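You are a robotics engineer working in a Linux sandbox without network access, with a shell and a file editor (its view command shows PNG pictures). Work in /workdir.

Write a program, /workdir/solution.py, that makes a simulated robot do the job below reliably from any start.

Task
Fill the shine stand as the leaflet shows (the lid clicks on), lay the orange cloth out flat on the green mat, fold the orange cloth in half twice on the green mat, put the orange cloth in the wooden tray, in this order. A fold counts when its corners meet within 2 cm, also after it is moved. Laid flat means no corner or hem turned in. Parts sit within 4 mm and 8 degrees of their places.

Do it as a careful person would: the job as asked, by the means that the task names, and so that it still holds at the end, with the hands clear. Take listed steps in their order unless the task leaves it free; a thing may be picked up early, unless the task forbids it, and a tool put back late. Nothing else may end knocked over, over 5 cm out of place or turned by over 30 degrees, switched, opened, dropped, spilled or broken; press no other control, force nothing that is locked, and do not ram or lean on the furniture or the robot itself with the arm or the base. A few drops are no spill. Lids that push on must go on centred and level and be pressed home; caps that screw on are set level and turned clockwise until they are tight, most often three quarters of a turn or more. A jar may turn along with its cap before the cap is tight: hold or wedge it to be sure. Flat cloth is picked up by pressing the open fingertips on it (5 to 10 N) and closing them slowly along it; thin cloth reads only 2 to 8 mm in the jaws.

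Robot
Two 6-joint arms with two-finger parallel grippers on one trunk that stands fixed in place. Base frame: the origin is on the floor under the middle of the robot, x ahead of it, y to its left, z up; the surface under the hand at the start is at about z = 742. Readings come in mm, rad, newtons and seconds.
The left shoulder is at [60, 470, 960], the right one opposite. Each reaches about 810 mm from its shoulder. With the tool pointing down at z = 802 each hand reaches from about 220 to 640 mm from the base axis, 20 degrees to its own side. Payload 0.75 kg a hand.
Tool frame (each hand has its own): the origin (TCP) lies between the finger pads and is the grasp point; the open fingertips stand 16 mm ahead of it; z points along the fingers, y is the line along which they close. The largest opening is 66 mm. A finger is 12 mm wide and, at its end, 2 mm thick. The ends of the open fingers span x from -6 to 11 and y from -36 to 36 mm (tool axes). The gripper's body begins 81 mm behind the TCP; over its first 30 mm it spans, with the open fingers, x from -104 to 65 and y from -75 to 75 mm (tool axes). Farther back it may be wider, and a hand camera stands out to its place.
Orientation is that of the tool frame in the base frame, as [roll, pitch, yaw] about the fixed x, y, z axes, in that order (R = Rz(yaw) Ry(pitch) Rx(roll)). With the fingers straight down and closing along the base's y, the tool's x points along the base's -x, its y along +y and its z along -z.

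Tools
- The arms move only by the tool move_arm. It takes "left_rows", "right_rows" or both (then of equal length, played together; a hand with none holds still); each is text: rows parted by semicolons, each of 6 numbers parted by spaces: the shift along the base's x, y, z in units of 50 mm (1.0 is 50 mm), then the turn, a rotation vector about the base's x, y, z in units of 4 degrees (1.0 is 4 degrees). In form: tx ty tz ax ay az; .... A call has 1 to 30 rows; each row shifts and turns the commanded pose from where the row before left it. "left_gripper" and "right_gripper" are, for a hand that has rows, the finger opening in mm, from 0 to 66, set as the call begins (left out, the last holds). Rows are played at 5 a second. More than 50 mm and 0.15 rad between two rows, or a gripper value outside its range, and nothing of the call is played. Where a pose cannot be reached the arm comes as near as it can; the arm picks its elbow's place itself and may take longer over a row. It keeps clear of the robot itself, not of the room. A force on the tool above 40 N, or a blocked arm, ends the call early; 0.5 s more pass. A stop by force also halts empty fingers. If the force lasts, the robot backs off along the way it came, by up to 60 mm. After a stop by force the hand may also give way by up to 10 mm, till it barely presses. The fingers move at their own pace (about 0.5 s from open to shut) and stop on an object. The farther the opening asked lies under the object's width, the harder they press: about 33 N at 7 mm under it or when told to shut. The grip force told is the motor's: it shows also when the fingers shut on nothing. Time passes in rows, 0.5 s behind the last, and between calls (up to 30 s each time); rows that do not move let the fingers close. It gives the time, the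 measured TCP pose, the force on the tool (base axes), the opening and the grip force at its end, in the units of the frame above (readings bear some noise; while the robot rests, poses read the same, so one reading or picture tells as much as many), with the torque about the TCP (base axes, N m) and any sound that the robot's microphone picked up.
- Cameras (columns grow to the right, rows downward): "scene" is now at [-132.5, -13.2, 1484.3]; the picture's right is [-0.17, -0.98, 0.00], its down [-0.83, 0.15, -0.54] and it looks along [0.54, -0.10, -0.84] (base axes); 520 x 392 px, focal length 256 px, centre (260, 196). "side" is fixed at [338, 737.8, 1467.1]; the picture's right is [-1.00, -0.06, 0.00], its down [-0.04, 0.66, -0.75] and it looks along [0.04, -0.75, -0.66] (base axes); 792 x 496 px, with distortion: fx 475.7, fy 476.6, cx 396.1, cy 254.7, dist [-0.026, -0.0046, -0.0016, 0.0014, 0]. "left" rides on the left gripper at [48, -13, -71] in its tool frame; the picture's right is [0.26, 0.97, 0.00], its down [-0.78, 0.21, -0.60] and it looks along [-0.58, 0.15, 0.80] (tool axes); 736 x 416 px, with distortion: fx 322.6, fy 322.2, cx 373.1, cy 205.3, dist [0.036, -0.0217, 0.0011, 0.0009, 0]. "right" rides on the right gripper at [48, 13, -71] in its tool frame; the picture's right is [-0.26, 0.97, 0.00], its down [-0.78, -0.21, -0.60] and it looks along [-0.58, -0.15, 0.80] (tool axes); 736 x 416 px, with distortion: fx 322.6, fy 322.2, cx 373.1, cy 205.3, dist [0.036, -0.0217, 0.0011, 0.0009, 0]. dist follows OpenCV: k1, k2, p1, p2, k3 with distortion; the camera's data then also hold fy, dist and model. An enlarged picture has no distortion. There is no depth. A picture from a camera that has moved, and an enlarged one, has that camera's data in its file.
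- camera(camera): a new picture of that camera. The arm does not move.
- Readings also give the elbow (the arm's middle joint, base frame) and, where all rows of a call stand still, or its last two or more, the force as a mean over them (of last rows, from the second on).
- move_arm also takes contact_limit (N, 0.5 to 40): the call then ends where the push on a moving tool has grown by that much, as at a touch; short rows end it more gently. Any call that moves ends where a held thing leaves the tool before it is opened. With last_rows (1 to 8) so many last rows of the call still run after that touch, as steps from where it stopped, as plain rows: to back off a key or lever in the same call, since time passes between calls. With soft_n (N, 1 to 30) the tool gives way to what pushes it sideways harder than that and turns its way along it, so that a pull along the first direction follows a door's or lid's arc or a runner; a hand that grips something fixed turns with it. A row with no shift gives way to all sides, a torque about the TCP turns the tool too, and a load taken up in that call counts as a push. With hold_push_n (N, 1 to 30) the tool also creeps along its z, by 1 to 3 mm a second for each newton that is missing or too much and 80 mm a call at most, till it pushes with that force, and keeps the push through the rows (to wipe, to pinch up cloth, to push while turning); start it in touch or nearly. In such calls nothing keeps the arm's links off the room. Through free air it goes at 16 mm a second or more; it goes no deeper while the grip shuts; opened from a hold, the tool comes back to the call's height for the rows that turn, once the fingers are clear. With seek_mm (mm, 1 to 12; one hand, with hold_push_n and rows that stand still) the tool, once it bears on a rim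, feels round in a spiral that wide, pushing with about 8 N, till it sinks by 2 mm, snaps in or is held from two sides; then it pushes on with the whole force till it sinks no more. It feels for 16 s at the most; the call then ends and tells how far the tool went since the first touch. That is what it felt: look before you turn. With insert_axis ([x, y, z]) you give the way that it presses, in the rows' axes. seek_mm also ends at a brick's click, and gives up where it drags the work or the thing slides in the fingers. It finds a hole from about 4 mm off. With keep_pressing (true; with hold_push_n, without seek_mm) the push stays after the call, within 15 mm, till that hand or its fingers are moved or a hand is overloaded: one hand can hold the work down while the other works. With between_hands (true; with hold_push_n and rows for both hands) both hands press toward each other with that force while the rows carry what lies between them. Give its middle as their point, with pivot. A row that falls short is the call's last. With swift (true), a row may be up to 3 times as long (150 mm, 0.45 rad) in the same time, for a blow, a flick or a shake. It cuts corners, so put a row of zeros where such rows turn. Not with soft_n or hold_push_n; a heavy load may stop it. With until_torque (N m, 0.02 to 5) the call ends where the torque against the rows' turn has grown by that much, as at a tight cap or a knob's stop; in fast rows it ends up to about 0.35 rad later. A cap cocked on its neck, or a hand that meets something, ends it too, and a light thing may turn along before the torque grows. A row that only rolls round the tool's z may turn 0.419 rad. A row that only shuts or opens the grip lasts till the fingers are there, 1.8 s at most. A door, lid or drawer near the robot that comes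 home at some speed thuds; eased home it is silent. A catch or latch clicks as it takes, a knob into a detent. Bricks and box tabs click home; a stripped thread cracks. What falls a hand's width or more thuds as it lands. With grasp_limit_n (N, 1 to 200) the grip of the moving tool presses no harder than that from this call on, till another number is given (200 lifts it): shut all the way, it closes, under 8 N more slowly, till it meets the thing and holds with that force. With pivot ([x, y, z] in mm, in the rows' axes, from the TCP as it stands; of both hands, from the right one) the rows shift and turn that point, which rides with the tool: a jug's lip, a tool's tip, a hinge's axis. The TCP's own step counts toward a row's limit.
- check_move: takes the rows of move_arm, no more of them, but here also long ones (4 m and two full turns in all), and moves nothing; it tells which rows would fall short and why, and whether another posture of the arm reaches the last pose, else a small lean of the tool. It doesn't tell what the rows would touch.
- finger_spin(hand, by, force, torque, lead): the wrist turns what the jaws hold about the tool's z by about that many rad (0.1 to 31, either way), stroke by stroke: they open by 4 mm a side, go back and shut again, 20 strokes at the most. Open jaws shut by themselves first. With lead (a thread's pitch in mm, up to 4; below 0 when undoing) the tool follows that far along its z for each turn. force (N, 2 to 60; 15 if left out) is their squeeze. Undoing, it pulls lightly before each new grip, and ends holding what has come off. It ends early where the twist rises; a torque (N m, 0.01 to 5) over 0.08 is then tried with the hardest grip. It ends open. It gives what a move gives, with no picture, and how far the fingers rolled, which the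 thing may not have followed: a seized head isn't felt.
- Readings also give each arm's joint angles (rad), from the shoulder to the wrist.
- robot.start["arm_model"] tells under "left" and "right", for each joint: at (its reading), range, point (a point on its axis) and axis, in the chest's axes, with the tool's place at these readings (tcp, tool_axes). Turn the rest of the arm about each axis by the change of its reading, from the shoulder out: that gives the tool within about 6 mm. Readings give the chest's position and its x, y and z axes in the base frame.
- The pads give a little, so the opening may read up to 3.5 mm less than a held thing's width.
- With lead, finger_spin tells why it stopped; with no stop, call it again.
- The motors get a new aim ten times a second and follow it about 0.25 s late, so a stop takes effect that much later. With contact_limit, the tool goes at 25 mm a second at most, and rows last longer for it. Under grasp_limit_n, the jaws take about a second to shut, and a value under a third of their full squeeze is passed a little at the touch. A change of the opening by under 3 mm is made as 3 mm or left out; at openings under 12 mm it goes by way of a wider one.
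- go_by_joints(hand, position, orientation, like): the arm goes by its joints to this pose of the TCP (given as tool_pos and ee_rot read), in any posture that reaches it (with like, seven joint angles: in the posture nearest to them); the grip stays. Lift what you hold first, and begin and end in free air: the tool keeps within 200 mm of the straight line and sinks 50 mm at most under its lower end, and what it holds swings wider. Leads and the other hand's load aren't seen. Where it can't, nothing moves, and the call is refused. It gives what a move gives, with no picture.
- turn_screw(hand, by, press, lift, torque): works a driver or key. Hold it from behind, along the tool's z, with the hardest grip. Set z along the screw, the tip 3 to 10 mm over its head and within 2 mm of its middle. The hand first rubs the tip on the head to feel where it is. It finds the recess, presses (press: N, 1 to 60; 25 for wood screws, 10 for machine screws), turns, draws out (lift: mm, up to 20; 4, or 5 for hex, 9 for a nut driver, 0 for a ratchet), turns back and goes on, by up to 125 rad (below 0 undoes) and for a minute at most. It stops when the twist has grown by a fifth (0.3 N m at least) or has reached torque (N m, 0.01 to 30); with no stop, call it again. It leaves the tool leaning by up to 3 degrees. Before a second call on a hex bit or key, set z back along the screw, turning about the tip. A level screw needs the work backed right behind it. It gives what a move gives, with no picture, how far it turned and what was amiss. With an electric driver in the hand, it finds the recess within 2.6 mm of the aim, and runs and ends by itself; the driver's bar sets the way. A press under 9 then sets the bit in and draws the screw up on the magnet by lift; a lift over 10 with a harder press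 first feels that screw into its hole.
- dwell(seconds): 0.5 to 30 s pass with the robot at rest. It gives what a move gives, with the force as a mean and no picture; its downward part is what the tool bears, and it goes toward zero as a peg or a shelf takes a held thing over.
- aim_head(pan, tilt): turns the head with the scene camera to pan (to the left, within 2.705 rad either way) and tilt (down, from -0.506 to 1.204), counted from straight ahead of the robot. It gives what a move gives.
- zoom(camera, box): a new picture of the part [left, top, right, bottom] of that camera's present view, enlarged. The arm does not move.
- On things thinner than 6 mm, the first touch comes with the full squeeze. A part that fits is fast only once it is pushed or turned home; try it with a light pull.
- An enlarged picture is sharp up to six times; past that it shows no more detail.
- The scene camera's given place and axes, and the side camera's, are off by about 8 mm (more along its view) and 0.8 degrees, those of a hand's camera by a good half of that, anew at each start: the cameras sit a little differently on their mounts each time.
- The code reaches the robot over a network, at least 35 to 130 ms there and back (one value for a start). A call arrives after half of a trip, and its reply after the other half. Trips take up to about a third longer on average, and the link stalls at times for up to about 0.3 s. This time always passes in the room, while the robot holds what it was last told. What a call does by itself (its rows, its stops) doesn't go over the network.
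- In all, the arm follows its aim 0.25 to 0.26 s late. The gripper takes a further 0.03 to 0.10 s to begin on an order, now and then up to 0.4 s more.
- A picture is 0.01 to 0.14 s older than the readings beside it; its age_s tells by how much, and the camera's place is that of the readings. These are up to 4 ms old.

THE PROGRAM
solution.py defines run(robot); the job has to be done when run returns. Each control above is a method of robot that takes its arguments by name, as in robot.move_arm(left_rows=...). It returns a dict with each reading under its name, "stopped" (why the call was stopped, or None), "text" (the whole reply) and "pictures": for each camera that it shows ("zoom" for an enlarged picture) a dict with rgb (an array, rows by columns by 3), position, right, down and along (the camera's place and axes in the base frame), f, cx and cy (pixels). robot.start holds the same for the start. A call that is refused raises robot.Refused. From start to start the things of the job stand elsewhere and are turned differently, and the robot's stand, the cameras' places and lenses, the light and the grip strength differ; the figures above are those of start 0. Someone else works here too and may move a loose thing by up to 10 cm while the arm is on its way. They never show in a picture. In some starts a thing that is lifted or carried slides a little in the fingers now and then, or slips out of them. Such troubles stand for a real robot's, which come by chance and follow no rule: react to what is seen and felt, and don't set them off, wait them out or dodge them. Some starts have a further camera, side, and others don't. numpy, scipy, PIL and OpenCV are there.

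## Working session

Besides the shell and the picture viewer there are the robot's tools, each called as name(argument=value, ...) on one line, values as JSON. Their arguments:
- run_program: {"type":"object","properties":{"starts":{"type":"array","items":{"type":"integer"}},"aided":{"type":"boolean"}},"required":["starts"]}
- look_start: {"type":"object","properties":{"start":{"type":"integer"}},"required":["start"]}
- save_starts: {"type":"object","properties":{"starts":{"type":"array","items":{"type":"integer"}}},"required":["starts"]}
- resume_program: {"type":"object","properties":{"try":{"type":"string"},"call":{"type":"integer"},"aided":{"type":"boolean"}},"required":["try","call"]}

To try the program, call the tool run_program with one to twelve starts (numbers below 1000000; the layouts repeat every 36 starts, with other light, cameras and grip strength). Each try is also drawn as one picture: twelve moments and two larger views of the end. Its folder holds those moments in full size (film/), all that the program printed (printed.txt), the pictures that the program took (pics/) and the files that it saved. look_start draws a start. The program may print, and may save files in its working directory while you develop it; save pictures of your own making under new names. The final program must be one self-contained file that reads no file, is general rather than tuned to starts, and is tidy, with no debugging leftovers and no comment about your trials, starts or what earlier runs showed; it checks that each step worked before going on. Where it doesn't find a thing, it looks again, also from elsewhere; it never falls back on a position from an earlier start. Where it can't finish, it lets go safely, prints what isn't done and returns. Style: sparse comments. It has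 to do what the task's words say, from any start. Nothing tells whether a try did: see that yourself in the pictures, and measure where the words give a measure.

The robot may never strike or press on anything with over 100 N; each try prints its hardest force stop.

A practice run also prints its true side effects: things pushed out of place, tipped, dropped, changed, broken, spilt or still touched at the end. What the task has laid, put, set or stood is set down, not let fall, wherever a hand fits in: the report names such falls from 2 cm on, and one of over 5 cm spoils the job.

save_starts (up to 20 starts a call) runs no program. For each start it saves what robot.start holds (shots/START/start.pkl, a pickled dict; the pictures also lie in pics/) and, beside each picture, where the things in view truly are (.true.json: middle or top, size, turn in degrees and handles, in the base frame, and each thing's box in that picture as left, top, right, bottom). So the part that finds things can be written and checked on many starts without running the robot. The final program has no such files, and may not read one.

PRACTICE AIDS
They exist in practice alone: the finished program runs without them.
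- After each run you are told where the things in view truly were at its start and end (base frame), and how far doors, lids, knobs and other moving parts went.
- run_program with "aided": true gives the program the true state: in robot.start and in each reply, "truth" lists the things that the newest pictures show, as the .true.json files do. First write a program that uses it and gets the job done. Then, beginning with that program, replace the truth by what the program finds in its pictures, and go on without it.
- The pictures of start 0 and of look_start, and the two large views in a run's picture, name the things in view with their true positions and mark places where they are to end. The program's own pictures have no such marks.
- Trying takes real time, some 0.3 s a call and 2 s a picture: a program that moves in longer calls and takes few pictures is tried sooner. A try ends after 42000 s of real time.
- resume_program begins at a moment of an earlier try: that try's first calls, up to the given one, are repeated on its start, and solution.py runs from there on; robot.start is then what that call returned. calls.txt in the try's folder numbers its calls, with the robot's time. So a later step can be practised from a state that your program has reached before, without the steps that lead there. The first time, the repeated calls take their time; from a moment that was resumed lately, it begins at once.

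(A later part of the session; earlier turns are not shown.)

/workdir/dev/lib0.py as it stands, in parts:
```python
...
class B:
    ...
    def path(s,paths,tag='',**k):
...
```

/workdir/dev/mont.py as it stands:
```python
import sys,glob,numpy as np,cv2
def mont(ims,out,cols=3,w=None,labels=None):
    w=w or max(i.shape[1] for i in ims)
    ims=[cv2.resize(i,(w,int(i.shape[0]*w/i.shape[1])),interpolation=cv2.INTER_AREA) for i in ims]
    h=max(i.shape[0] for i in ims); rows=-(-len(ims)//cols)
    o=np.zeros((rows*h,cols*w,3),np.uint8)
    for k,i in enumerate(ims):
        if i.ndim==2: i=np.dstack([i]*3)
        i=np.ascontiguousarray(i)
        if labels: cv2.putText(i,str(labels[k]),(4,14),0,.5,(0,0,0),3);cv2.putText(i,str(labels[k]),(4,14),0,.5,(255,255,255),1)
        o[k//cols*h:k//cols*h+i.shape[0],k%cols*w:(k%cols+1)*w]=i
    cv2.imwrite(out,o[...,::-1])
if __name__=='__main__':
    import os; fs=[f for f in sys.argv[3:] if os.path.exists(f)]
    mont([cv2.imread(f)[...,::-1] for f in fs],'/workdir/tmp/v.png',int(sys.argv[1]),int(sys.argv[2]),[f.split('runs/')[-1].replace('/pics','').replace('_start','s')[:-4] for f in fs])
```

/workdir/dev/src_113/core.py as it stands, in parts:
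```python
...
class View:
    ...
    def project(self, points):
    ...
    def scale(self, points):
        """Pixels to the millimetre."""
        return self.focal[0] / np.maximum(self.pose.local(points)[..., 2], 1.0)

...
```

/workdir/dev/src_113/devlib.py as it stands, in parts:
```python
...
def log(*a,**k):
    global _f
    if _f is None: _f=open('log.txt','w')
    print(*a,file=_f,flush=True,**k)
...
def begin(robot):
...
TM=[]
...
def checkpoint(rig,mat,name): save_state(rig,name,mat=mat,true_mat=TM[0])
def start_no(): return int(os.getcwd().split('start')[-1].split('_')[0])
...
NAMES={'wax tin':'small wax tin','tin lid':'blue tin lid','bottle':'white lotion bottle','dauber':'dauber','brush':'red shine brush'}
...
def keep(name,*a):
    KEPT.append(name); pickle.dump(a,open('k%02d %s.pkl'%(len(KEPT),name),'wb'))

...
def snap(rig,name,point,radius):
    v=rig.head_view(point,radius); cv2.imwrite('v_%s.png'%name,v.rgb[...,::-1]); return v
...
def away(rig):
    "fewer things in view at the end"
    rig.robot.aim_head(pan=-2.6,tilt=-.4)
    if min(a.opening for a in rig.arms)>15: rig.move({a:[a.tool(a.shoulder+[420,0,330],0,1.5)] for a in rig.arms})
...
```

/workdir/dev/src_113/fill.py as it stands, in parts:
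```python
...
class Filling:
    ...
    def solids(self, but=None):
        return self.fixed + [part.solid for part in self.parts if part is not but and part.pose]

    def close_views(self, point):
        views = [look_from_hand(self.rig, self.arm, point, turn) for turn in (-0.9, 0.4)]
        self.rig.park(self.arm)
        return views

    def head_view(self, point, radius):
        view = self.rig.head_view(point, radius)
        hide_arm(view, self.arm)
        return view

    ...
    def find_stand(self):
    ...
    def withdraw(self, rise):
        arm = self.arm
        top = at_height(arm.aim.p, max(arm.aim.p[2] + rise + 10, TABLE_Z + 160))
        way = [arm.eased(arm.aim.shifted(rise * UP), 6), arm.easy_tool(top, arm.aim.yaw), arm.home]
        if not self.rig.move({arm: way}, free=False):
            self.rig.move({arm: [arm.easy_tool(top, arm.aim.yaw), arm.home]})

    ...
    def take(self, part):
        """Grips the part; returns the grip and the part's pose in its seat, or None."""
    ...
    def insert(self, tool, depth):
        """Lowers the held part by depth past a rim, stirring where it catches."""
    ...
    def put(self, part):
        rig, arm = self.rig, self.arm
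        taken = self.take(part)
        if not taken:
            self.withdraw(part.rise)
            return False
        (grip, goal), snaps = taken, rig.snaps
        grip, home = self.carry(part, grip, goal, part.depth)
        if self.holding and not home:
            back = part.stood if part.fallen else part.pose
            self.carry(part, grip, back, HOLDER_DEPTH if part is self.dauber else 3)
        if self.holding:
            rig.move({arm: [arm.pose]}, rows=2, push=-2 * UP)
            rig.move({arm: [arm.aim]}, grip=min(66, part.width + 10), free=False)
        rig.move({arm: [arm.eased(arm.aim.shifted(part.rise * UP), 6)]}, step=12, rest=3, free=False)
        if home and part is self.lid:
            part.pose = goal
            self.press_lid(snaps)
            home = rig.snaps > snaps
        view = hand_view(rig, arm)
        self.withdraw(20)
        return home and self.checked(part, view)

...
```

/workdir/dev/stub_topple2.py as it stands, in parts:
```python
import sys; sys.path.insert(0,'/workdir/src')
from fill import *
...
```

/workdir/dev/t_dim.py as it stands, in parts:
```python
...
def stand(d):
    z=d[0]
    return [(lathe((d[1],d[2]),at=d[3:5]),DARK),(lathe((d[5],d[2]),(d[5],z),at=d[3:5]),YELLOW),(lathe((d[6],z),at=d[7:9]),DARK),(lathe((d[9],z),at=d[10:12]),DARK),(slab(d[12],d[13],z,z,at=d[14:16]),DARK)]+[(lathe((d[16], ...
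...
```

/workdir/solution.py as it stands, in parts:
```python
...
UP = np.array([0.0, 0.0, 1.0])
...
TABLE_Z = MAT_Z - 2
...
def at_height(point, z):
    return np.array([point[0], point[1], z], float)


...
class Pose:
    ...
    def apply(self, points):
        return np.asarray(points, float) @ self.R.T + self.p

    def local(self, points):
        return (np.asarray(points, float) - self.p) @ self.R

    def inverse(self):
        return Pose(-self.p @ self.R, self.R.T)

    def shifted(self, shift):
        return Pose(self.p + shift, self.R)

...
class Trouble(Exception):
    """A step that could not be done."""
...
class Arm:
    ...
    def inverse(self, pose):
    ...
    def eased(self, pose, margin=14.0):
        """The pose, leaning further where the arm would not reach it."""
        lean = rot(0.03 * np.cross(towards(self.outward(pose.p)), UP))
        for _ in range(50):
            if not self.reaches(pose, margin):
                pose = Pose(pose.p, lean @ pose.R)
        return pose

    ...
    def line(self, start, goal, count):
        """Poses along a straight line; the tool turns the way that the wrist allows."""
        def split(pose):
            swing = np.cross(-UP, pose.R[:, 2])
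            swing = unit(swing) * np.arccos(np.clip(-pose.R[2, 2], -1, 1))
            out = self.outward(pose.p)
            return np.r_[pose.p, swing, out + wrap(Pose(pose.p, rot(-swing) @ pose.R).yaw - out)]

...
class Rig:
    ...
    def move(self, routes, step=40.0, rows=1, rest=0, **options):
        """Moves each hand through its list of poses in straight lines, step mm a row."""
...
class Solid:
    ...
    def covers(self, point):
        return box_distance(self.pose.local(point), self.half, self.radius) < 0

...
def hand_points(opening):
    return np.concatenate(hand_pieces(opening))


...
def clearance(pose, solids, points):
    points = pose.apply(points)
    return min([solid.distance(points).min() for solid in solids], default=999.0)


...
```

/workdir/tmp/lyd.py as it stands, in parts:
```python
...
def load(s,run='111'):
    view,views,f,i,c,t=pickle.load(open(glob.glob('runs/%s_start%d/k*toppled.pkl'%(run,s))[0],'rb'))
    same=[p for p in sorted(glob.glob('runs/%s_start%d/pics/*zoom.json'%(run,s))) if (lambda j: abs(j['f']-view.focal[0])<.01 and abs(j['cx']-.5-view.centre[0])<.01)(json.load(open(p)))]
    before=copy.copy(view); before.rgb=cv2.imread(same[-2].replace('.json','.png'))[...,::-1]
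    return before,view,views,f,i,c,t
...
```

View /workdir/tmp/v.png

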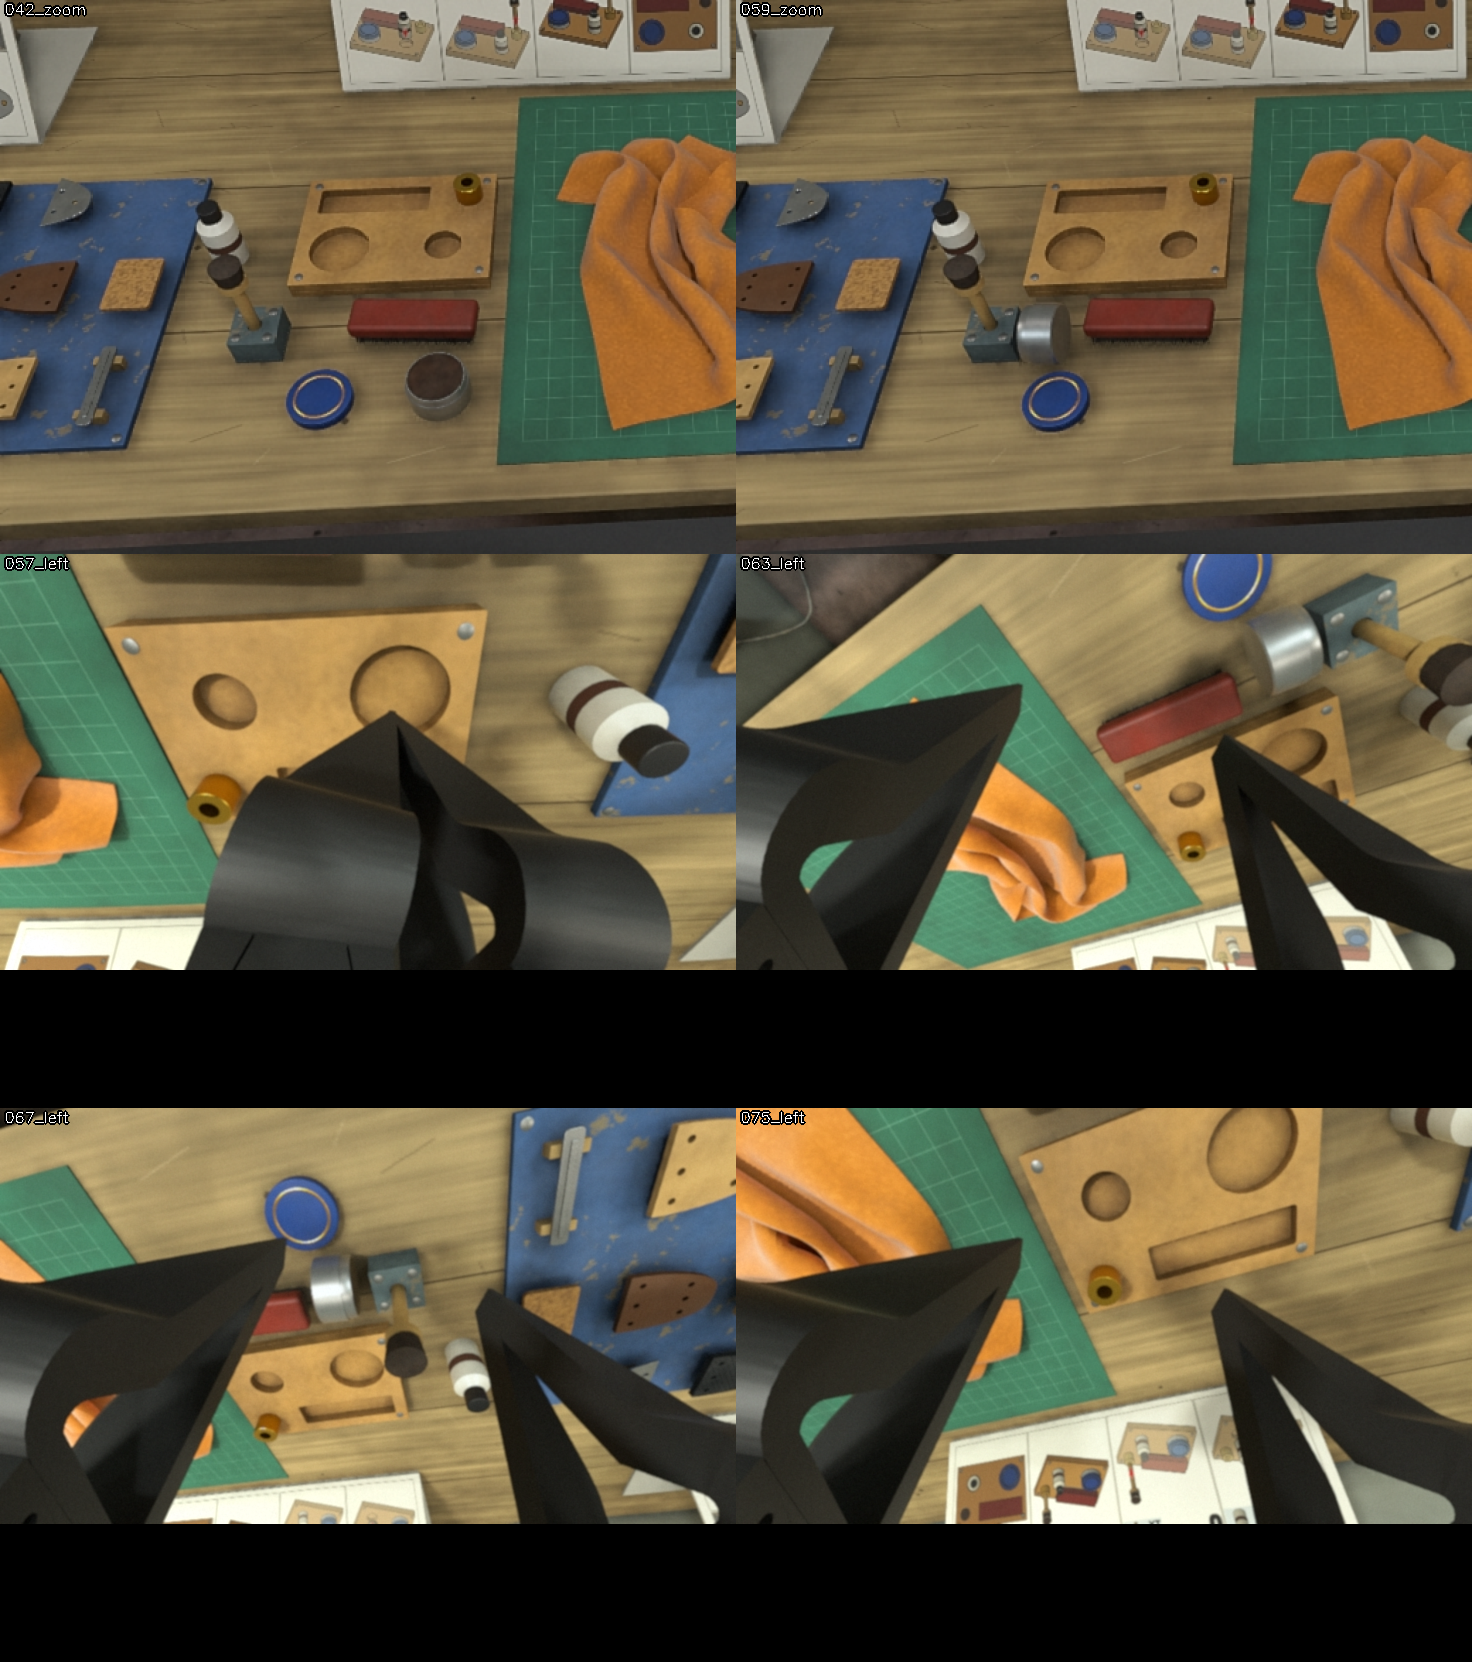

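```bash
cd /workdir && grep -n "def look_from_hand" -A22 src/calib.py && grep -n "def hand_view" -A8 src/calib.py && cat > dev/stub_drop.py <<'EOF'
import sys; sys.path.insert(0,'/workdir/src')
from fill import *
# Practice only: lets go of a part somewhere on its normal way, to rehearse what follows such a slip.
def drop(f,part,rs,edge):
    rig,arm=f.rig,f.arm
    for _ in range(4):
        taken=f.take(part)
        if taken: break
        f.withdraw(part.rise)
    else: raise Trouble('not taken')
    grip,goal=taken; rig.move({arm:[arm.aim.shifted(12*UP)]},step=8,free=False)
    points=np.r_[hand_points(part.width),grip.local(part.points)]; solids=f.solids(part)
    goal=(goal@grip).shifted((part.depth+12)*UP)
    for lift in range(0,160,8):
        height=max(arm.aim.p[2],goal.p[2])+lift
        ends=[arm.eased(Pose(at_height(p.p,height),p.R),10) for p in (arm.aim,goal)]
        way=arm.line(*ends,24)
        if min(clearance(p,solids,points) for p in way)>9: break
    def overlap(p):
        q=(p@grip.inverse()).apply(part.points)
        return max(np.mean(S.covers(q)) for S in solids[1:] if S.top<q[:,2].min())
    w=np.array([1+edge*(0.08<overlap(p)<0.6) for p in way],float); k=rs.choice(len(way),p=w/w.sum())
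    rig.move({arm:[ends[0],way[k]]},step=30,rest=2); rig.move({arm:[arm.aim]},grip=66,rest=4,free=False)
    rig.move({arm:[arm.eased(arm.aim.shifted(part.rise*UP),6)]},step=12,rest=3,free=False); f.withdraw(20)
    return k,overlap(way[k]),(way[k]@grip.inverse()).p[2]-TABLE_Z
def run(robot):
    rig,mat=begin(robot); f=Filling(rig,mat); f.find_stand(); n=start_no(); rs=np.random.RandomState(n+SEED)
    for part in f.parts[:3]:
        if part is f.lid and not ok: continue
        try:
            for i in range(3):
                how=drop(f,part,rs,8); name=part.kind.name.split()[-1]
                view=f.head_view(f.middle+20*UP,330); t=rig.robot.truth[NAMES[part.kind.name]]
                log('DROPPED',name,i,'call',len(rig.robot.calls),np.round(how,1),np.array(t['centre'])-TM[0],t['tilt'])
                cv2.imwrite('v_%s%d.png'%(name,i),view.rgb[...,::-1])
                if abs(t['tilt'])>8:
                    p=mat.apply(np.array(t['centre'])-TM[0])
                    keep('drop '+name,part.seen_in,view,f.close_views(p),part.stood,p,t,f.stand,mat); checkpoint(rig,mat,'%s%d'%(name,i))
                    break
            ok=any(f.put(part) for _ in range(5)); log('RESULT',part.kind.name,ok)
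        except Trouble as e: ok=False; log('RESULT',part.kind.name,e); f.withdraw(20)
    snap(rig,'stand',f.stand.p+30*UP,260)
    away(rig)
SEED=0
EOF
cp dev/stub_drop.py solution.py; ls cache
```

```text
139:def look_from_hand(rig, arm, point, turn=0.0, distance=190.0):
140-    """A picture from the empty hand with point in the clear space beyond the fingertips."""
141-    yaw = arm.outward(point) + turn
142-    pose = arm.easy_tool(point + distance * UP, yaw)
143-    for _ in range(4):
144-        camera = pose @ arm.mount(arm.calibration)
145-        pose = arm.easy_tool(pose.p + point - camera.apply(distance * unit([0, -0.25, 1])), yaw)
146-        pose = arm.easy_tool(at_height(pose.p, max(pose.p[2], TABLE_Z + 145)), yaw)
147-    rig.move({arm: [pose]}, grip=66, rest=3)
148-    return hand_view(rig, arm)
149-
150-
151-def fit_fingers(arm, views):
152-    """Places the camera on its mount by the outline of the fingers, which are dark in all views."""
153-    brightness = blur(np.percentile([view.rgb.max(2) for view in views], 70, axis=0), 0.7)
154-    dark, light = np.percentile(brightness, [20, 70])
155-    points, tangents = finger_edges(arm.opening)
156-    for reach, ceiling in ((45, 0.4), (12, 0.6), (3, 2)):
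157-        pixels, normals = views[0].placed(arm.mount(arm.calibration)).across(points, tangents)
158-        offsets = np.arange(-reach, reach + 0.1, 0.5)
159-        levels = np.minimum((profiles(brightness, pixels, normals, offsets) - dark) / (light - dark), ceiling)
160-        shift, height = peaks(np.gradient(levels, axis=1), offsets)
161-        keep = (height > 0.025) & views[0].inside(pixels, 3)
133:def hand_view(rig, arm):
134-    view = View(rig.robot.camera(camera=arm.side)["pictures"][arm.side]).placed(arm.mount(arm.calibration))
135-    view.hidden = finger_mask(view, arm.opening)
136-    return view.placed(arm.camera(arm.joints, arm.calibration))
137-
138-
139-def look_from_hand(rig, arm, point, turn=0.0, distance=190.0):
140-    """A picture from the empty hand with point in the clear space beyond the fingertips."""
141-    yaw = arm.outward(point) + turn
0.pkl
1.pkl
10.pkl
11.pkl
12.pkl
13.pkl
14.pkl
15.pkl
16.pkl
17.pkl
2.pkl
3.pkl
39.pkl
4.pkl
5.pkl
6.pkl
7.pkl
8.pkl
837.pkl
9.pkl
```

run_program(starts=[0,1,2,3,4,6,7,8,9,10,11,14], aided=true)

```text
start 0: the program ran to its end; ended at 140 s after 83 calls; force stops 0; side effects: sh tin on the floor; picture: runs/115_start0/film.png
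truly, at the start (base frame, mm): small wax tin middle [300.0, 303.0, 754.0], turned -103.0 degrees; white lotion bottle middle [324.0, 372.0, 775.0], turned -62.0 degrees; red shine brush middle [318.0, 179.0, 755.0], turned 57.0 degrees; dauber middle [405.0, 330.0, 797.0], turned -90.0 degrees; blue tin lid middle [480.0, 353.0, 745.0], turned -23.0 degrees; orange cloth middle [514.0, -100.0, 753.0], its own corners [[633.0, -42.0, 745.0], [636.0, -200.0, 743.0], [414.0, -211.0, 743.0], [396.0, 55.0, 743.0]], 52% lying open; green mat top [495.0, -100.0, 742.0], turned -90.0 degrees; wooden tray top [465.0, -450.0, 745.0], turned -90.0 degrees; steel shank middle [355.0, 450.0, 762.0], turned 0.0 degrees
truly, at the end (base frame, mm): small wax tin middle [-123.0, -244.0, 26.0], turned 95.0 degrees; white lotion bottle middle [324.0, 372.0, 775.0], turned -62.0 degrees; red shine brush middle [399.0, 230.0, 755.0], turned 87.0 degrees; dauber middle [405.0, 330.0, 797.0], turned -90.0 degrees; blue tin lid middle [480.0, 353.0, 745.0], turned -23.0 degrees; orange cloth middle [514.0, -100.0, 753.0], its own corners [[633.0, -42.0, 745.0], [636.0, -200.0, 743.0], [414.0, -211.0, 743.0], [396.0, 55.0, 743.0]], 52% lying open; wooden tray top [465.0, -450.0, 745.0], turned -90.0 degrees

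start 1: the program ran to its end; ended at 140 s after 91 calls; force stops 0; side effects: none; picture: runs/115_start1/film.png
truly, at the start (base frame, mm): small wax tin middle [241.0, 160.0, 754.0], turned 138.0 degrees; white lotion bottle middle [260.0, 334.0, 775.0], turned 57.0 degrees; red shine brush middle [347.0, 161.0, 756.0], turned 128.0 degrees; dauber middle [355.0, 330.0, 797.0], turned -90.0 degrees; blue tin lid middle [252.0, 263.0, 745.0], turned 96.0 degrees; orange cloth middle [457.0, -59.0, 753.0], its own corners [[545.0, 43.0, 744.0], [607.0, -102.0, 743.0], [417.0, -199.0, 743.0], [280.0, 29.0, 743.0]], 52% lying open; green mat top [445.0, -100.0, 742.0], turned -90.0 degrees; wooden tray top [415.0, -450.0, 745.0], turned -90.0 degrees; cork filler middle [410.0, 450.0, 762.0], turned 0.0 degrees; steel shank middle [305.0, 450.0, 762.0], turned 0.0 degrees; dark heel lift middle [410.0, 541.0, 763.0], turned -90.0 degrees; steel toe plate middle [516.0, 538.0, 761.0], turned -90.0 degrees; pale heel lift middle [305.0, 541.0, 763.0], turned -90.0 degrees; pale heel lift middle [410.0, 636.0, 763.0], turned -90.0 degrees; ribbed top piece middle [515.0, 636.0, 763.0], turned -90.0 degrees; dark heel lift middle [305.0, 636.0, 763.0], turned -90.0 degrees
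truly, at the end (base frame, mm): small wax tin middle [268.0, 277.0, 764.0], turned -44.0 degrees; white lotion bottle middle [260.0, 334.0, 775.0], turned 57.0 degrees; red shine brush middle [505.0, 251.0, 763.0], turned 90.0 degrees; dauber middle [355.0, 330.0, 797.0], turned -90.0 degrees; blue tin lid middle [250.0, 264.0, 745.0], turned 95.0 degrees; orange cloth middle [457.0, -59.0, 753.0], its own corners [[545.0, 43.0, 744.0], [607.0, -102.0, 743.0], [417.0, -199.0, 743.0], [280.0, 29.0, 743.0]], 52% lying open; green mat top [445.0, -100.0, 742.0], turned -90.0 degrees; wooden tray top [415.0, -450.0, 745.0], turned -90.0 degrees

start 2: the program ran to its end; ended at 365 s after 230 calls; force stops 0; side effects: none; picture: runs/115_start2/film.png
truly, at the start (base frame, mm): small wax tin middle [346.0, 220.0, 754.0], turned -91.0 degrees; white lotion bottle middle [277.0, 337.0, 775.0], turned 16.0 degrees; red shine brush middle [412.0, 205.0, 755.0], turned -93.0 degrees; dauber middle [405.0, 330.0, 797.0], turned -90.0 degrees; blue tin lid middle [487.0, 374.0, 745.0], turned 3.0 degrees; orange cloth middle [465.0, -57.0, 753.0], its own corners [[538.0, 55.0, 744.0], [622.0, -76.0, 743.0], [438.0, -206.0, 743.0], [276.0, 5.0, 743.0]], 52% lying open; green mat top [495.0, -100.0, 742.0], turned -90.0 degrees; wooden tray top [465.0, -450.0, 745.0], turned -90.0 degrees; steel shank middle [355.0, 450.0, 762.0], turned 0.0 degrees; cork filler middle [460.0, 450.0, 762.0], turned 0.0 degrees
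truly, at the end (base frame, mm): small wax tin middle [495.0, 274.0, 762.0], turned -73.0 degrees; white lotion bottle middle [277.0, 337.0, 775.0], turned 16.0 degrees; red shine brush middle [405.0, 231.0, 757.0], turned -71.0 degrees; dauber middle [405.0, 330.0, 797.0], turned -90.0 degrees; blue tin lid middle [499.0, 280.0, 782.0], turned -117.0 degrees; orange cloth middle [465.0, -57.0, 753.0], its own corners [[538.0, 55.0, 744.0], [622.0, -76.0, 743.0], [438.0, -206.0, 743.0], [276.0, 5.0, 743.0]], 52% lying open; green mat top [495.0, -100.0, 742.0], turned -90.0 degrees; wooden tray top [465.0, -450.0, 745.0], turned -90.0 degrees

start 3: the program ran to its end; ended at 353 s after 213 calls; force stops 0; side effects: none; picture: runs/115_start3/film.png
truly, at the start (base frame, mm): small wax tin middle [305.0, 183.0, 754.0], turned 148.0 degrees; white lotion bottle middle [502.0, 366.0, 775.0], turned 154.0 degrees; red shine brush middle [406.0, 233.0, 755.0], turned -81.0 degrees; dauber middle [405.0, 330.0, 797.0], turned -90.0 degrees; blue tin lid middle [332.0, 305.0, 745.0], turned -2.0 degrees; orange cloth middle [461.0, -102.0, 753.0], its own corners [[550.0, -2.0, 744.0], [613.0, -147.0, 743.0], [410.0, -242.0, 743.0], [287.0, -8.0, 743.0]], 52% lying open; green mat top [495.0, -100.0, 742.0], turned -90.0 degrees; wooden tray top [465.0, -450.0, 745.0], turned -90.0 degrees; steel shank middle [355.0, 450.0, 762.0], turned 0.0 degrees; cork filler middle [460.0, 450.0, 762.0], turned 0.0 degrees; pale heel lift middle [355.0, 541.0, 763.0], turned -90.0 degrees; dark heel lift middle [460.0, 541.0, 763.0], turned -90.0 degrees
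truly, at the end (base frame, mm): small wax tin middle [423.0, 249.0, 754.0], turned 163.0 degrees; white lotion bottle middle [502.0, 366.0, 775.0], turned 154.0 degrees; red shine brush middle [471.0, 232.0, 775.0], turned -80.0 degrees; dauber middle [405.0, 330.0, 797.0], turned -90.0 degrees; blue tin lid middle [332.0, 305.0, 745.0], turned -2.0 degrees; orange cloth middle [461.0, -102.0, 753.0], its own corners [[550.0, -2.0, 744.0], [613.0, -147.0, 743.0], [410.0, -242.0, 743.0], [287.0, -8.0, 743.0]], 52% lying open; green mat top [495.0, -100.0, 742.0], turned -90.0 degrees; wooden tray top [465.0, -450.0, 745.0], turned -90.0 degrees

start 4: the program ran to its end; ended at 167 s after 100 calls; force stops 0; side effects: none; picture: runs/115_start4/film.png
truly, at the start (base frame, mm): small wax tin middle [480.0, 358.0, 754.0], turned 55.0 degrees; white lotion bottle middle [297.0, 305.0, 775.0], turned -129.0 degrees; red shine brush middle [370.0, 193.0, 755.0], turned 87.0 degrees; dauber middle [405.0, 330.0, 797.0], turned -90.0 degrees; blue tin lid middle [298.0, 380.0, 745.0], turned 7.0 degrees; orange cloth middle [519.0, -73.0, 753.0], its own corners [[587.0, 42.0, 745.0], [676.0, -89.0, 743.0], [500.0, -219.0, 743.0], [331.0, -14.0, 743.0]], 52% lying open; green mat top [495.0, -100.0, 742.0], turned -90.0 degrees; wooden tray top [465.0, -450.0, 745.0], turned -90.0 degrees; cork filler middle [460.0, 450.0, 762.0], turned 0.0 degrees; steel shank middle [355.0, 450.0, 762.0], turned 0.0 degrees; dark heel lift middle [460.0, 541.0, 763.0], turned -90.0 degrees; pale heel lift middle [355.0, 541.0, 763.0], turned -90.0 degrees; steel toe plate middle [566.0, 538.0, 761.0], turned -90.0 degrees
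truly, at the end (base frame, mm): small wax tin middle [491.0, 392.0, 766.0], turned -81.0 degrees; white lotion bottle middle [297.0, 305.0, 775.0], turned -129.0 degrees; red shine brush middle [558.0, 251.0, 767.0], turned 89.0 degrees; dauber middle [405.0, 330.0, 797.0], turned -90.0 degrees; blue tin lid middle [298.0, 380.0, 745.0], turned 7.0 degrees; orange cloth middle [519.0, -73.0, 753.0], its own corners [[587.0, 42.0, 745.0], [676.0, -89.0, 743.0], [500.0, -219.0, 743.0], [331.0, -14.0, 743.0]], 52% lying open; green mat top [495.0, -100.0, 742.0], turned -90.0 degrees

start 6: the program ran to its end; ended at 302 s after 192 calls; force stops 0; side effects: none; picture: runs/115_start6/film.png
truly, at the start (base frame, mm): small wax tin middle [318.0, 138.0, 756.0], turned -92.0 degrees; white lotion bottle middle [314.0, 367.0, 775.0], turned -25.0 degrees; red shine brush middle [323.0, 255.0, 755.0], turned 140.0 degrees; dauber middle [405.0, 330.0, 797.0], turned -90.0 degrees; blue tin lid middle [543.0, 363.0, 745.0], turned -177.0 degrees; orange cloth middle [486.0, -140.0, 753.0], its own corners [[595.0, -63.0, 744.0], [622.0, -219.0, 743.0], [403.0, -266.0, 743.0], [335.0, -11.0, 743.0]], 52% lying open; green mat top [495.0, -100.0, 742.0], turned -90.0 degrees; wooden tray top [465.0, -450.0, 745.0], turned -90.0 degrees; steel shank middle [355.0, 450.0, 762.0], turned 0.0 degrees; cork filler middle [460.0, 450.0, 762.0], turned 0.0 degrees
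truly, at the end (base frame, mm): small wax tin middle [495.0, 276.0, 762.0], turned -123.0 degrees; white lotion bottle middle [314.0, 367.0, 775.0], turned -25.0 degrees; red shine brush middle [369.0, 211.0, 755.0], turned 73.0 degrees; dauber middle [405.0, 330.0, 797.0], turned -90.0 degrees; blue tin lid middle [485.0, 371.0, 745.0], turned -5.0 degrees; orange cloth middle [486.0, -140.0, 753.0], its own corners [[595.0, -63.0, 744.0], [622.0, -219.0, 743.0], [403.0, -266.0, 743.0], [335.0, -11.0, 743.0]], 52% lying open; green mat top [495.0, -100.0, 742.0], turned -90.0 degrees; wooden tray top [465.0, -450.0, 745.0], turned -90.0 degrees

start 7: the program ran to its end; ended at 172 s after 110 calls; force stops 0; side effects: none; picture: runs/115_start7/film.png
truly, at the start (base frame, mm): small wax tin middle [250.0, 124.0, 754.0], turned -81.0 degrees; white lotion bottle middle [274.0, 306.0, 775.0], turned 52.0 degrees; red shine brush middle [348.0, 125.0, 755.0], turned 99.0 degrees; dauber middle [355.0, 280.0, 797.0], turned -90.0 degrees; blue tin lid middle [246.0, 223.0, 745.0], turned 100.0 degrees; orange cloth middle [448.0, -109.0, 753.0], its own corners [[516.0, 4.0, 744.0], [603.0, -128.0, 743.0], [424.0, -259.0, 743.0], [261.0, -54.0, 743.0]], 51% lying open; green mat top [445.0, -150.0, 742.0], turned -90.0 degrees; wooden tray top [415.0, -500.0, 745.0], turned -90.0 degrees; cork filler middle [410.0, 400.0, 762.0], turned 0.0 degrees; steel shank middle [305.0, 400.0, 762.0], turned 0.0 degrees; dark heel lift middle [410.0, 491.0, 763.0], turned -90.0 degrees; pale heel lift middle [305.0, 491.0, 763.0], turned -90.0 degrees; steel toe plate middle [516.0, 488.0, 761.0], turned -90.0 degrees; pale heel lift middle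 [410.0, 586.0, 763.0], turned -90.0 degrees; dark heel lift middle [305.0, 586.0, 763.0], turned -90.0 degrees
truly, at the end (base frame, mm): white lotion bottle middle [274.0, 306.0, 775.0], turned 52.0 degrees; red shine brush middle [506.0, 200.0, 763.0], turned 90.0 degrees; dauber middle [355.0, 280.0, 797.0], turned -90.0 degrees; blue tin lid middle [246.0, 223.0, 745.0], turned 100.0 degrees; orange cloth middle [448.0, -109.0, 753.0], its own corners [[516.0, 4.0, 744.0], [603.0, -128.0, 743.0], [424.0, -259.0, 743.0], [261.0, -54.0, 743.0]], 51% lying open; green mat top [445.0, -150.0, 742.0], turned -90.0 degrees; wooden tray top [415.0, -500.0, 745.0], turned -90.0 degrees

start 8: the program ran to its end; ended at 277 s after 161 calls; force stops 0; side effects: none; picture: runs/115_start8/film.png
truly, at the start (base frame, mm): small wax tin middle [295.0, 96.0, 754.0], turned 152.0 degrees; white lotion bottle middle [288.0, 283.0, 775.0], turned -95.0 degrees; red shine brush middle [386.0, 135.0, 755.0], turned 112.0 degrees; dauber middle [405.0, 230.0, 797.0], turned -90.0 degrees; blue tin lid middle [295.0, 210.0, 745.0], turned -87.0 degrees; orange cloth middle [543.0, -167.0, 753.0], its own corners [[643.0, -81.0, 744.0], [688.0, -232.0, 743.0], [471.0, -297.0, 743.0], [381.0, -54.0, 743.0]], 52% lying open; green mat top [495.0, -200.0, 742.0], turned -90.0 degrees; wooden tray top [465.0, -550.0, 745.0], turned -90.0 degrees; steel shank middle [355.0, 350.0, 762.0], turned 0.0 degrees; cork filler middle [460.0, 350.0, 762.0], turned 0.0 degrees; pale heel lift middle [355.0, 441.0, 763.0], turned -90.0 degrees
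truly, at the end (base frame, mm): small wax tin middle [496.0, 176.0, 762.0], turned -113.0 degrees; white lotion bottle middle [288.0, 283.0, 775.0], turned -95.0 degrees; red shine brush middle [563.0, 136.0, 775.0], turned 96.0 degrees; dauber middle [405.0, 230.0, 797.0], turned -90.0 degrees; blue tin lid middle [407.0, 183.0, 745.0], turned -1.0 degrees; orange cloth middle [543.0, -167.0, 753.0], its own corners [[643.0, -81.0, 744.0], [688.0, -232.0, 743.0], [471.0, -297.0, 743.0], [381.0, -54.0, 743.0]], 52% lying open; green mat top [495.0, -200.0, 742.0], turned -90.0 degrees; wooden tray top [465.0, -550.0, 745.0], turned -90.0 degrees

start 9: the program ran to its end; ended at 150 s after 95 calls; force stops 0; side effects: none; picture: runs/115_start9/film.png
truly, at the start (base frame, mm): small wax tin middle [344.0, 170.0, 754.0], turned -172.0 degrees; white lotion bottle middle [506.0, 380.0, 775.0], turned -176.0 degrees; red shine brush middle [409.0, 196.0, 755.0], turned -93.0 degrees; dauber middle [405.0, 330.0, 797.0], turned -90.0 degrees; blue tin lid middle [342.0, 270.0, 745.0], turned 82.0 degrees; orange cloth middle [488.0, -37.0, 753.0], its own corners [[560.0, 77.0, 744.0], [645.0, -59.0, 743.0], [465.0, -181.0, 743.0], [301.0, 25.0, 743.0]], 52% lying open; green mat top [495.0, -100.0, 742.0], turned -90.0 degrees; wooden tray top [465.0, -450.0, 745.0], turned -90.0 degrees; steel shank middle [355.0, 450.0, 762.0], turned 0.0 degrees; wooden tray middle [465.0, -450.0, 753.0], turned -90.0 degrees; cork filler middle [460.0, 450.0, 762.0], turned 0.0 degrees
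truly, at the end (base frame, mm): small wax tin middle [330.0, 217.0, 755.0], turned -12.0 degrees; white lotion bottle middle [506.0, 380.0, 775.0], turned -176.0 degrees; red shine brush middle [408.0, 215.0, 757.0], turned -107.0 degrees; dauber middle [405.0, 330.0, 797.0], turned -90.0 degrees; blue tin lid middle [342.0, 270.0, 745.0], turned 82.0 degrees; orange cloth middle [488.0, -37.0, 753.0], its own corners [[560.0, 77.0, 744.0], [645.0, -59.0, 743.0], [465.0, -181.0, 743.0], [301.0, 25.0, 743.0]], 52% lying open; green mat top [495.0, -100.0, 742.0], turned -90.0 degrees; wooden tray top [465.0, -450.0, 745.0], turned -90.0 degrees

start 10: the program ran to its end; ended at 154 s after 92 calls; force stops 0; side effects: none; picture: runs/115_start10/film.png
truly, at the start (base frame, mm): small wax tin middle [313.0, 166.0, 754.0], turned 143.0 degrees; white lotion bottle middle [367.0, 384.0, 775.0], turned 167.0 degrees; red shine brush middle [405.0, 229.0, 755.0], turned -80.0 degrees; dauber middle [405.0, 330.0, 797.0], turned -90.0 degrees; blue tin lid middle [320.0, 289.0, 745.0], turned -137.0 degrees; orange cloth middle [512.0, -76.0, 753.0], its own corners [[587.0, 34.0, 743.0], [668.0, -104.0, 743.0], [482.0, -224.0, 743.0], [328.0, -9.0, 745.0]], 52% lying open; green mat top [495.0, -100.0, 742.0], turned -90.0 degrees; wooden tray top [465.0, -450.0, 745.0], turned -90.0 degrees; steel shank middle [355.0, 450.0, 762.0], turned 0.0 degrees; cork filler middle [460.0, 450.0, 762.0], turned 0.0 degrees
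truly, at the end (base frame, mm): small wax tin middle [450.0, 304.0, 772.0], turned 126.0 degrees; white lotion bottle middle [367.0, 384.0, 775.0], turned 167.0 degrees; red shine brush middle [377.0, 196.0, 755.0], turned -44.0 degrees; dauber middle [405.0, 330.0, 797.0], turned -90.0 degrees; blue tin lid middle [320.0, 289.0, 745.0], turned -137.0 degrees; orange cloth middle [512.0, -76.0, 753.0], its own corners [[587.0, 34.0, 743.0], [668.0, -104.0, 743.0], [482.0, -224.0, 743.0], [328.0, -9.0, 745.0]], 52% lying open; wooden tray top [465.0, -450.0, 745.0], turned -90.0 degrees

start 11: the program ran to its end; ended at 160 s after 103 calls; force stops 0; side effects: none; picture: runs/115_start11/film.png
truly, at the start (base frame, mm): small wax tin middle [325.0, 147.0, 754.0], turned -152.0 degrees; white lotion bottle middle [306.0, 364.0, 775.0], turned -131.0 degrees; red shine brush middle [414.0, 207.0, 755.0], turned -83.0 degrees; dauber middle [405.0, 330.0, 797.0], turned -90.0 degrees; blue tin lid middle [334.0, 255.0, 745.0], turned 135.0 degrees; orange cloth middle [540.0, -94.0, 752.0], its own corners [[645.0, -12.0, 744.0], [682.0, -166.0, 743.0], [461.0, -225.0, 743.0], [384.0, 28.0, 743.0]], 53% lying open; green mat top [495.0, -100.0, 742.0], turned -90.0 degrees; wooden tray top [465.0, -450.0, 745.0], turned -90.0 degrees; steel shank middle [355.0, 450.0, 762.0], turned 0.0 degrees; cork filler middle [460.0, 450.0, 762.0], turned 0.0 degrees; pale heel lift middle [355.0, 541.0, 763.0], turned -90.0 degrees; dark heel lift middle [460.0, 541.0, 763.0], turned -90.0 degrees
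truly, at the end (base frame, mm): small wax tin middle [355.0, 231.0, 766.0], turned -33.0 degrees; white lotion bottle middle [306.0, 364.0, 775.0], turned -131.0 degrees; red shine brush middle [408.0, 214.0, 757.0], turned -86.0 degrees; dauber middle [405.0, 330.0, 797.0], turned -90.0 degrees; blue tin lid middle [321.0, 267.0, 745.0], turned 130.0 degrees; orange cloth middle [540.0, -94.0, 752.0], its own corners [[645.0, -12.0, 744.0], [682.0, -166.0, 743.0], [461.0, -225.0, 743.0], [384.0, 28.0, 743.0]], 53% lying open; green mat top [495.0, -100.0, 742.0], turned -90.0 degrees; wooden tray top [465.0, -450.0, 745.0], turned -90.0 degrees

start 14: the program ran to its end; ended at 192 s after 125 calls; force stops 0; side effects: none; picture: runs/115_start14/film.png
truly, at the start (base frame, mm): small wax tin middle [255.0, 252.0, 754.0], turned 127.0 degrees; white lotion bottle middle [319.0, 380.0, 775.0], turned 158.0 degrees; red shine brush middle [340.0, 201.0, 755.0], turned -108.0 degrees; dauber middle [355.0, 330.0, 797.0], turned -90.0 degrees; blue tin lid middle [245.0, 359.0, 745.0], turned -142.0 degrees; orange cloth middle [498.0, -142.0, 753.0], its own corners [[602.0, -55.0, 744.0], [644.0, -208.0, 743.0], [432.0, -278.0, 743.0], [331.0, -29.0, 743.0]], 53% lying open; green mat top [445.0, -100.0, 742.0], turned -90.0 degrees; wooden tray top [415.0, -450.0, 745.0], turned -90.0 degrees; cork filler middle [410.0, 450.0, 762.0], turned 0.0 degrees; steel shank middle [305.0, 450.0, 762.0], turned 0.0 degrees; dark heel lift middle [410.0, 541.0, 763.0], turned -90.0 degrees; pale heel lift middle [305.0, 541.0, 763.0], turned -90.0 degrees; steel toe plate middle [516.0, 538.0, 761.0], turned -90.0 degrees
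truly, at the end (base frame, mm): small wax tin middle [367.0, 281.0, 755.0], turned 149.0 degrees; white lotion bottle middle [319.0, 380.0, 775.0], turned 158.0 degrees; red shine brush middle [505.0, 250.0, 763.0], turned -90.0 degrees; dauber middle [355.0, 330.0, 797.0], turned -90.0 degrees; blue tin lid middle [245.0, 359.0, 745.0], turned -142.0 degrees; orange cloth middle [498.0, -142.0, 753.0], its own corners [[602.0, -55.0, 744.0], [644.0, -208.0, 743.0], [432.0, -278.0, 743.0], [331.0, -29.0, 743.0]], 53% lying open; green mat top [445.0, -100.0, 742.0], turned -90.0 degrees; wooden tray top [415.0, -450.0, 745.0], turned -90.0 degrees
```

```bash
cd /workdir && cp dev/solution_113.py solution.py; for s in 0 1 2 3 4 6 7 8 9 10 11 14; do echo "== $s"; grep -hE "DROPPED|RESULT|STOPPED" runs/115_start$s/log.txt | cut -c1-110; done
```

```text
== 0
DROPPED tin 0 call 26 [ 15.    0.1 126. ] [-618. -144. -716.] 90
RESULT wax tin the wax tin was not found
DROPPED brush 0 call 60 [13.   0.5 30. ] [-96. 330.  13.] 180
RESULT brush the brush was not found
== 1
DROPPED tin 0 call 26 [ 8.   0.2 46. ] [-177.  377.   22.] 180
RESULT wax tin the wax tin was not found
DROPPED brush 0 call 58 [ 8.   0.5 30. ] [-56. 283.  27.] 19
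RESULT brush True
== 2
DROPPED tin 0 call 27 [10.   0.2 46. ] [-120.  347.   26.] 44
RESULT wax tin True
DROPPED lid 0 call 80 [ 2.  0. 49.] [-11. 462.   3.] 0
DROPPED lid 1 call 93 [11.   0.4 65. ] [-15. 483.   3.] 180
RESULT tin lid the tin lid was not found
DROPPED brush 0 call 186 [ 5.   0.4 54. ] [-114.  328.   15.] 78
RESULT brush False
== 3
DROPPED tin 0 call 26 [14.   0.5 46. ] [-66. 353.  26.] 50
RESULT wax tin the wax tin was not found
DROPPED brush 0 call 78 [ 9.   0.5 30. ] [-21. 337.  33.] 78
RESULT brush the brush was not found
== 4
STOPPED 22 stopped in row 5 (left hand): the held thing left the tool; the commanded pose is now the measured 
DROPPED tin 0 call 27 [20.   1.  29.9] [ -3. 453.  12.] 0
DROPPED tin 1 call 40 [ 9.   0.4 29.9] [  2. 453.  24.] 90
RESULT wax tin the wax tin was not found
DROPPED brush 0 call 77 [22.  1. 30.] [ 63. 351.  25.] 22
RESULT brush the brush was not found
== 6
DROPPED tin 0 call 26 [18.   0.5 38. ] [-36. 364.  30.] 0
DROPPED tin 1 call 38 [ 1.   0.6 30. ] [-32. 367.  30.] 0
DROPPED tin 2 call 50 [19.   1.  30.8] [ -6. 375.  26.] 14
RESULT wax tin True
DROPPED lid 0 call 112 [ 4.  0. 49.] [ 37. 444.   3.] 0
DROPPED lid 1 call 125 [ 2.   0.2 49. ] [ 40. 470.   3.] 0
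DROPPED lid 2 call 137 [12.   0.4 49. ] [-10. 471.   3.] 180
RESULT tin lid the tin lid was not found
DROPPED brush 0 call 169 [ 12.    0.3 118. ] [-126.  311.   13.] 180
RESULT brush the brush was not found
== 7
DROPPED tin 0 call 27 [ 6.   0.2 46. ] [-233.  316.   13.] 180
RESULT wax tin the wax tin was not found
DROPPED brush 0 call 60 [11.  1. 30.] [-14. 309.  31.] 0
DROPPED brush 1 call 72 [10.   1.  30.6] [ 25. 329.  31.] 0
DROPPED brush 2 call 84 [17.   1.  30.2] [ 50. 346.  31.] 0
RESULT brush True
== 8
DROPPED tin 0 call 26 [18.   0.4 46. ] [-54. 362.  24.] 34
RESULT wax tin True
DROPPED lid 0 call 76 [ 19.    0.6 121. ] [-88. 383.   3.] 180
RESULT tin lid the tin lid was not found
DROPPED brush 0 call 108 [16.  1. 46.] [ 59. 334.  33.] 78
RESULT brush the brush was not found
== 9
DROPPED tin 0 call 27 [ 1.  0. 46.] [-139.  278.   12.] 0
DROPPED tin 1 call 39 [ 9.   0.5 46. ] [-165.  317.   13.] 180
RESULT wax tin the wax tin was not found
DROPPED brush 0 call 72 [ 6.   0.4 30. ] [-87. 315.  15.] 90
RESULT brush the brush was not found
== 10
DROPPED tin 0 call 25 [16.   0.4 46. ] [-64. 384.  24.] 90
RESULT wax tin the wax tin was not found
DROPPED brush 0 call 57 [ 1.  0. 30.] [-89. 325.  13.] 0
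DROPPED brush 1 call 69 [ 7.   0.5 30. ] [-118.  296.   13.] 180
RESULT brush the brush was not found
== 11
DROPPED tin 0 call 27 [ 7.   0.3 46. ] [-131.  315.   24.] 90
RESULT wax tin the wax tin was not found
DROPPED brush 0 call 66 [ 1.  0. 30.] [-70. 310.  13.] 0
DROPPED brush 1 call 80 [ 4.   0.4 30. ] [-87. 314.  15.] 90
RESULT brush the brush was not found
== 14
DROPPED tin 0 call 26 [13.   0.2 78. ] [-74. 377.  12.] 0
DROPPED tin 1 call 39 [11.   0.6 86.1] [-78. 381.  13.] 180
RESULT wax tin the wax tin was not found
DROPPED brush 0 call 73 [17.  1. 46.] [ 22. 335.  31.] 0
DROPPED brush 1 call 87 [ 0.   1.  31.9] [ 27. 336.  31.] 0
DROPPED brush 2 call 101 [ 7.   1.  33.7] [ 38. 343.  31.] 0
RESULT brush True
```

```bash
cd /workdir && ls runs/115_start*/k*drop* | wc -l && cat > tmp/dropview.py <<'EOF'
import sys,glob,pickle; sys.path[:0]=['/workdir/src','/workdir/dev']
from fill import *
from mont import mont
ims=[];lab=[]
for f in sorted(glob.glob('/workdir/runs/%s_start*/k*drop %s.pkl'%(sys.argv[1],sys.argv[2]))):
    before,view,close,stood,p,t,stand,mat=pickle.load(open(f,'rb'))
    for v in [view]+close:
        c=v.project(p); h=int(v.scale(p)*75); im=cv2.getRectSubPix(v.rgb,(2*h,2*h),tuple(map(float,c))); ims.append(cv2.resize(im,(200,200))); lab.append(f.split('_start')[1].split('/')[0]+' t%d'%t['tilt'])
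print(t)
mont(ims,'/workdir/tmp/v.png',6,200,lab)
EOF
python3 tmp/dropview.py 115 tin; cp tmp/v.png tmp/v1.png; python3 tmp/dropview.py 115 '[bl]*'
```

```text
25
{'name': 'small wax tin', 'centre': [330.0, 217.0, 755.0], 'size': [52.0, 52.0, 29.0], 'yaw': -12.0, 'tilt': 180, 'foot_top_z': [740.0, 769.0]}
{'name': 'red shine brush', 'centre': [408.0, 215.0, 757.0], 'size': [110.0, 35.0, 30.0], 'yaw': -107.0, 'tilt': 90, 'foot_top_z': [740.0, 775.0]}
```

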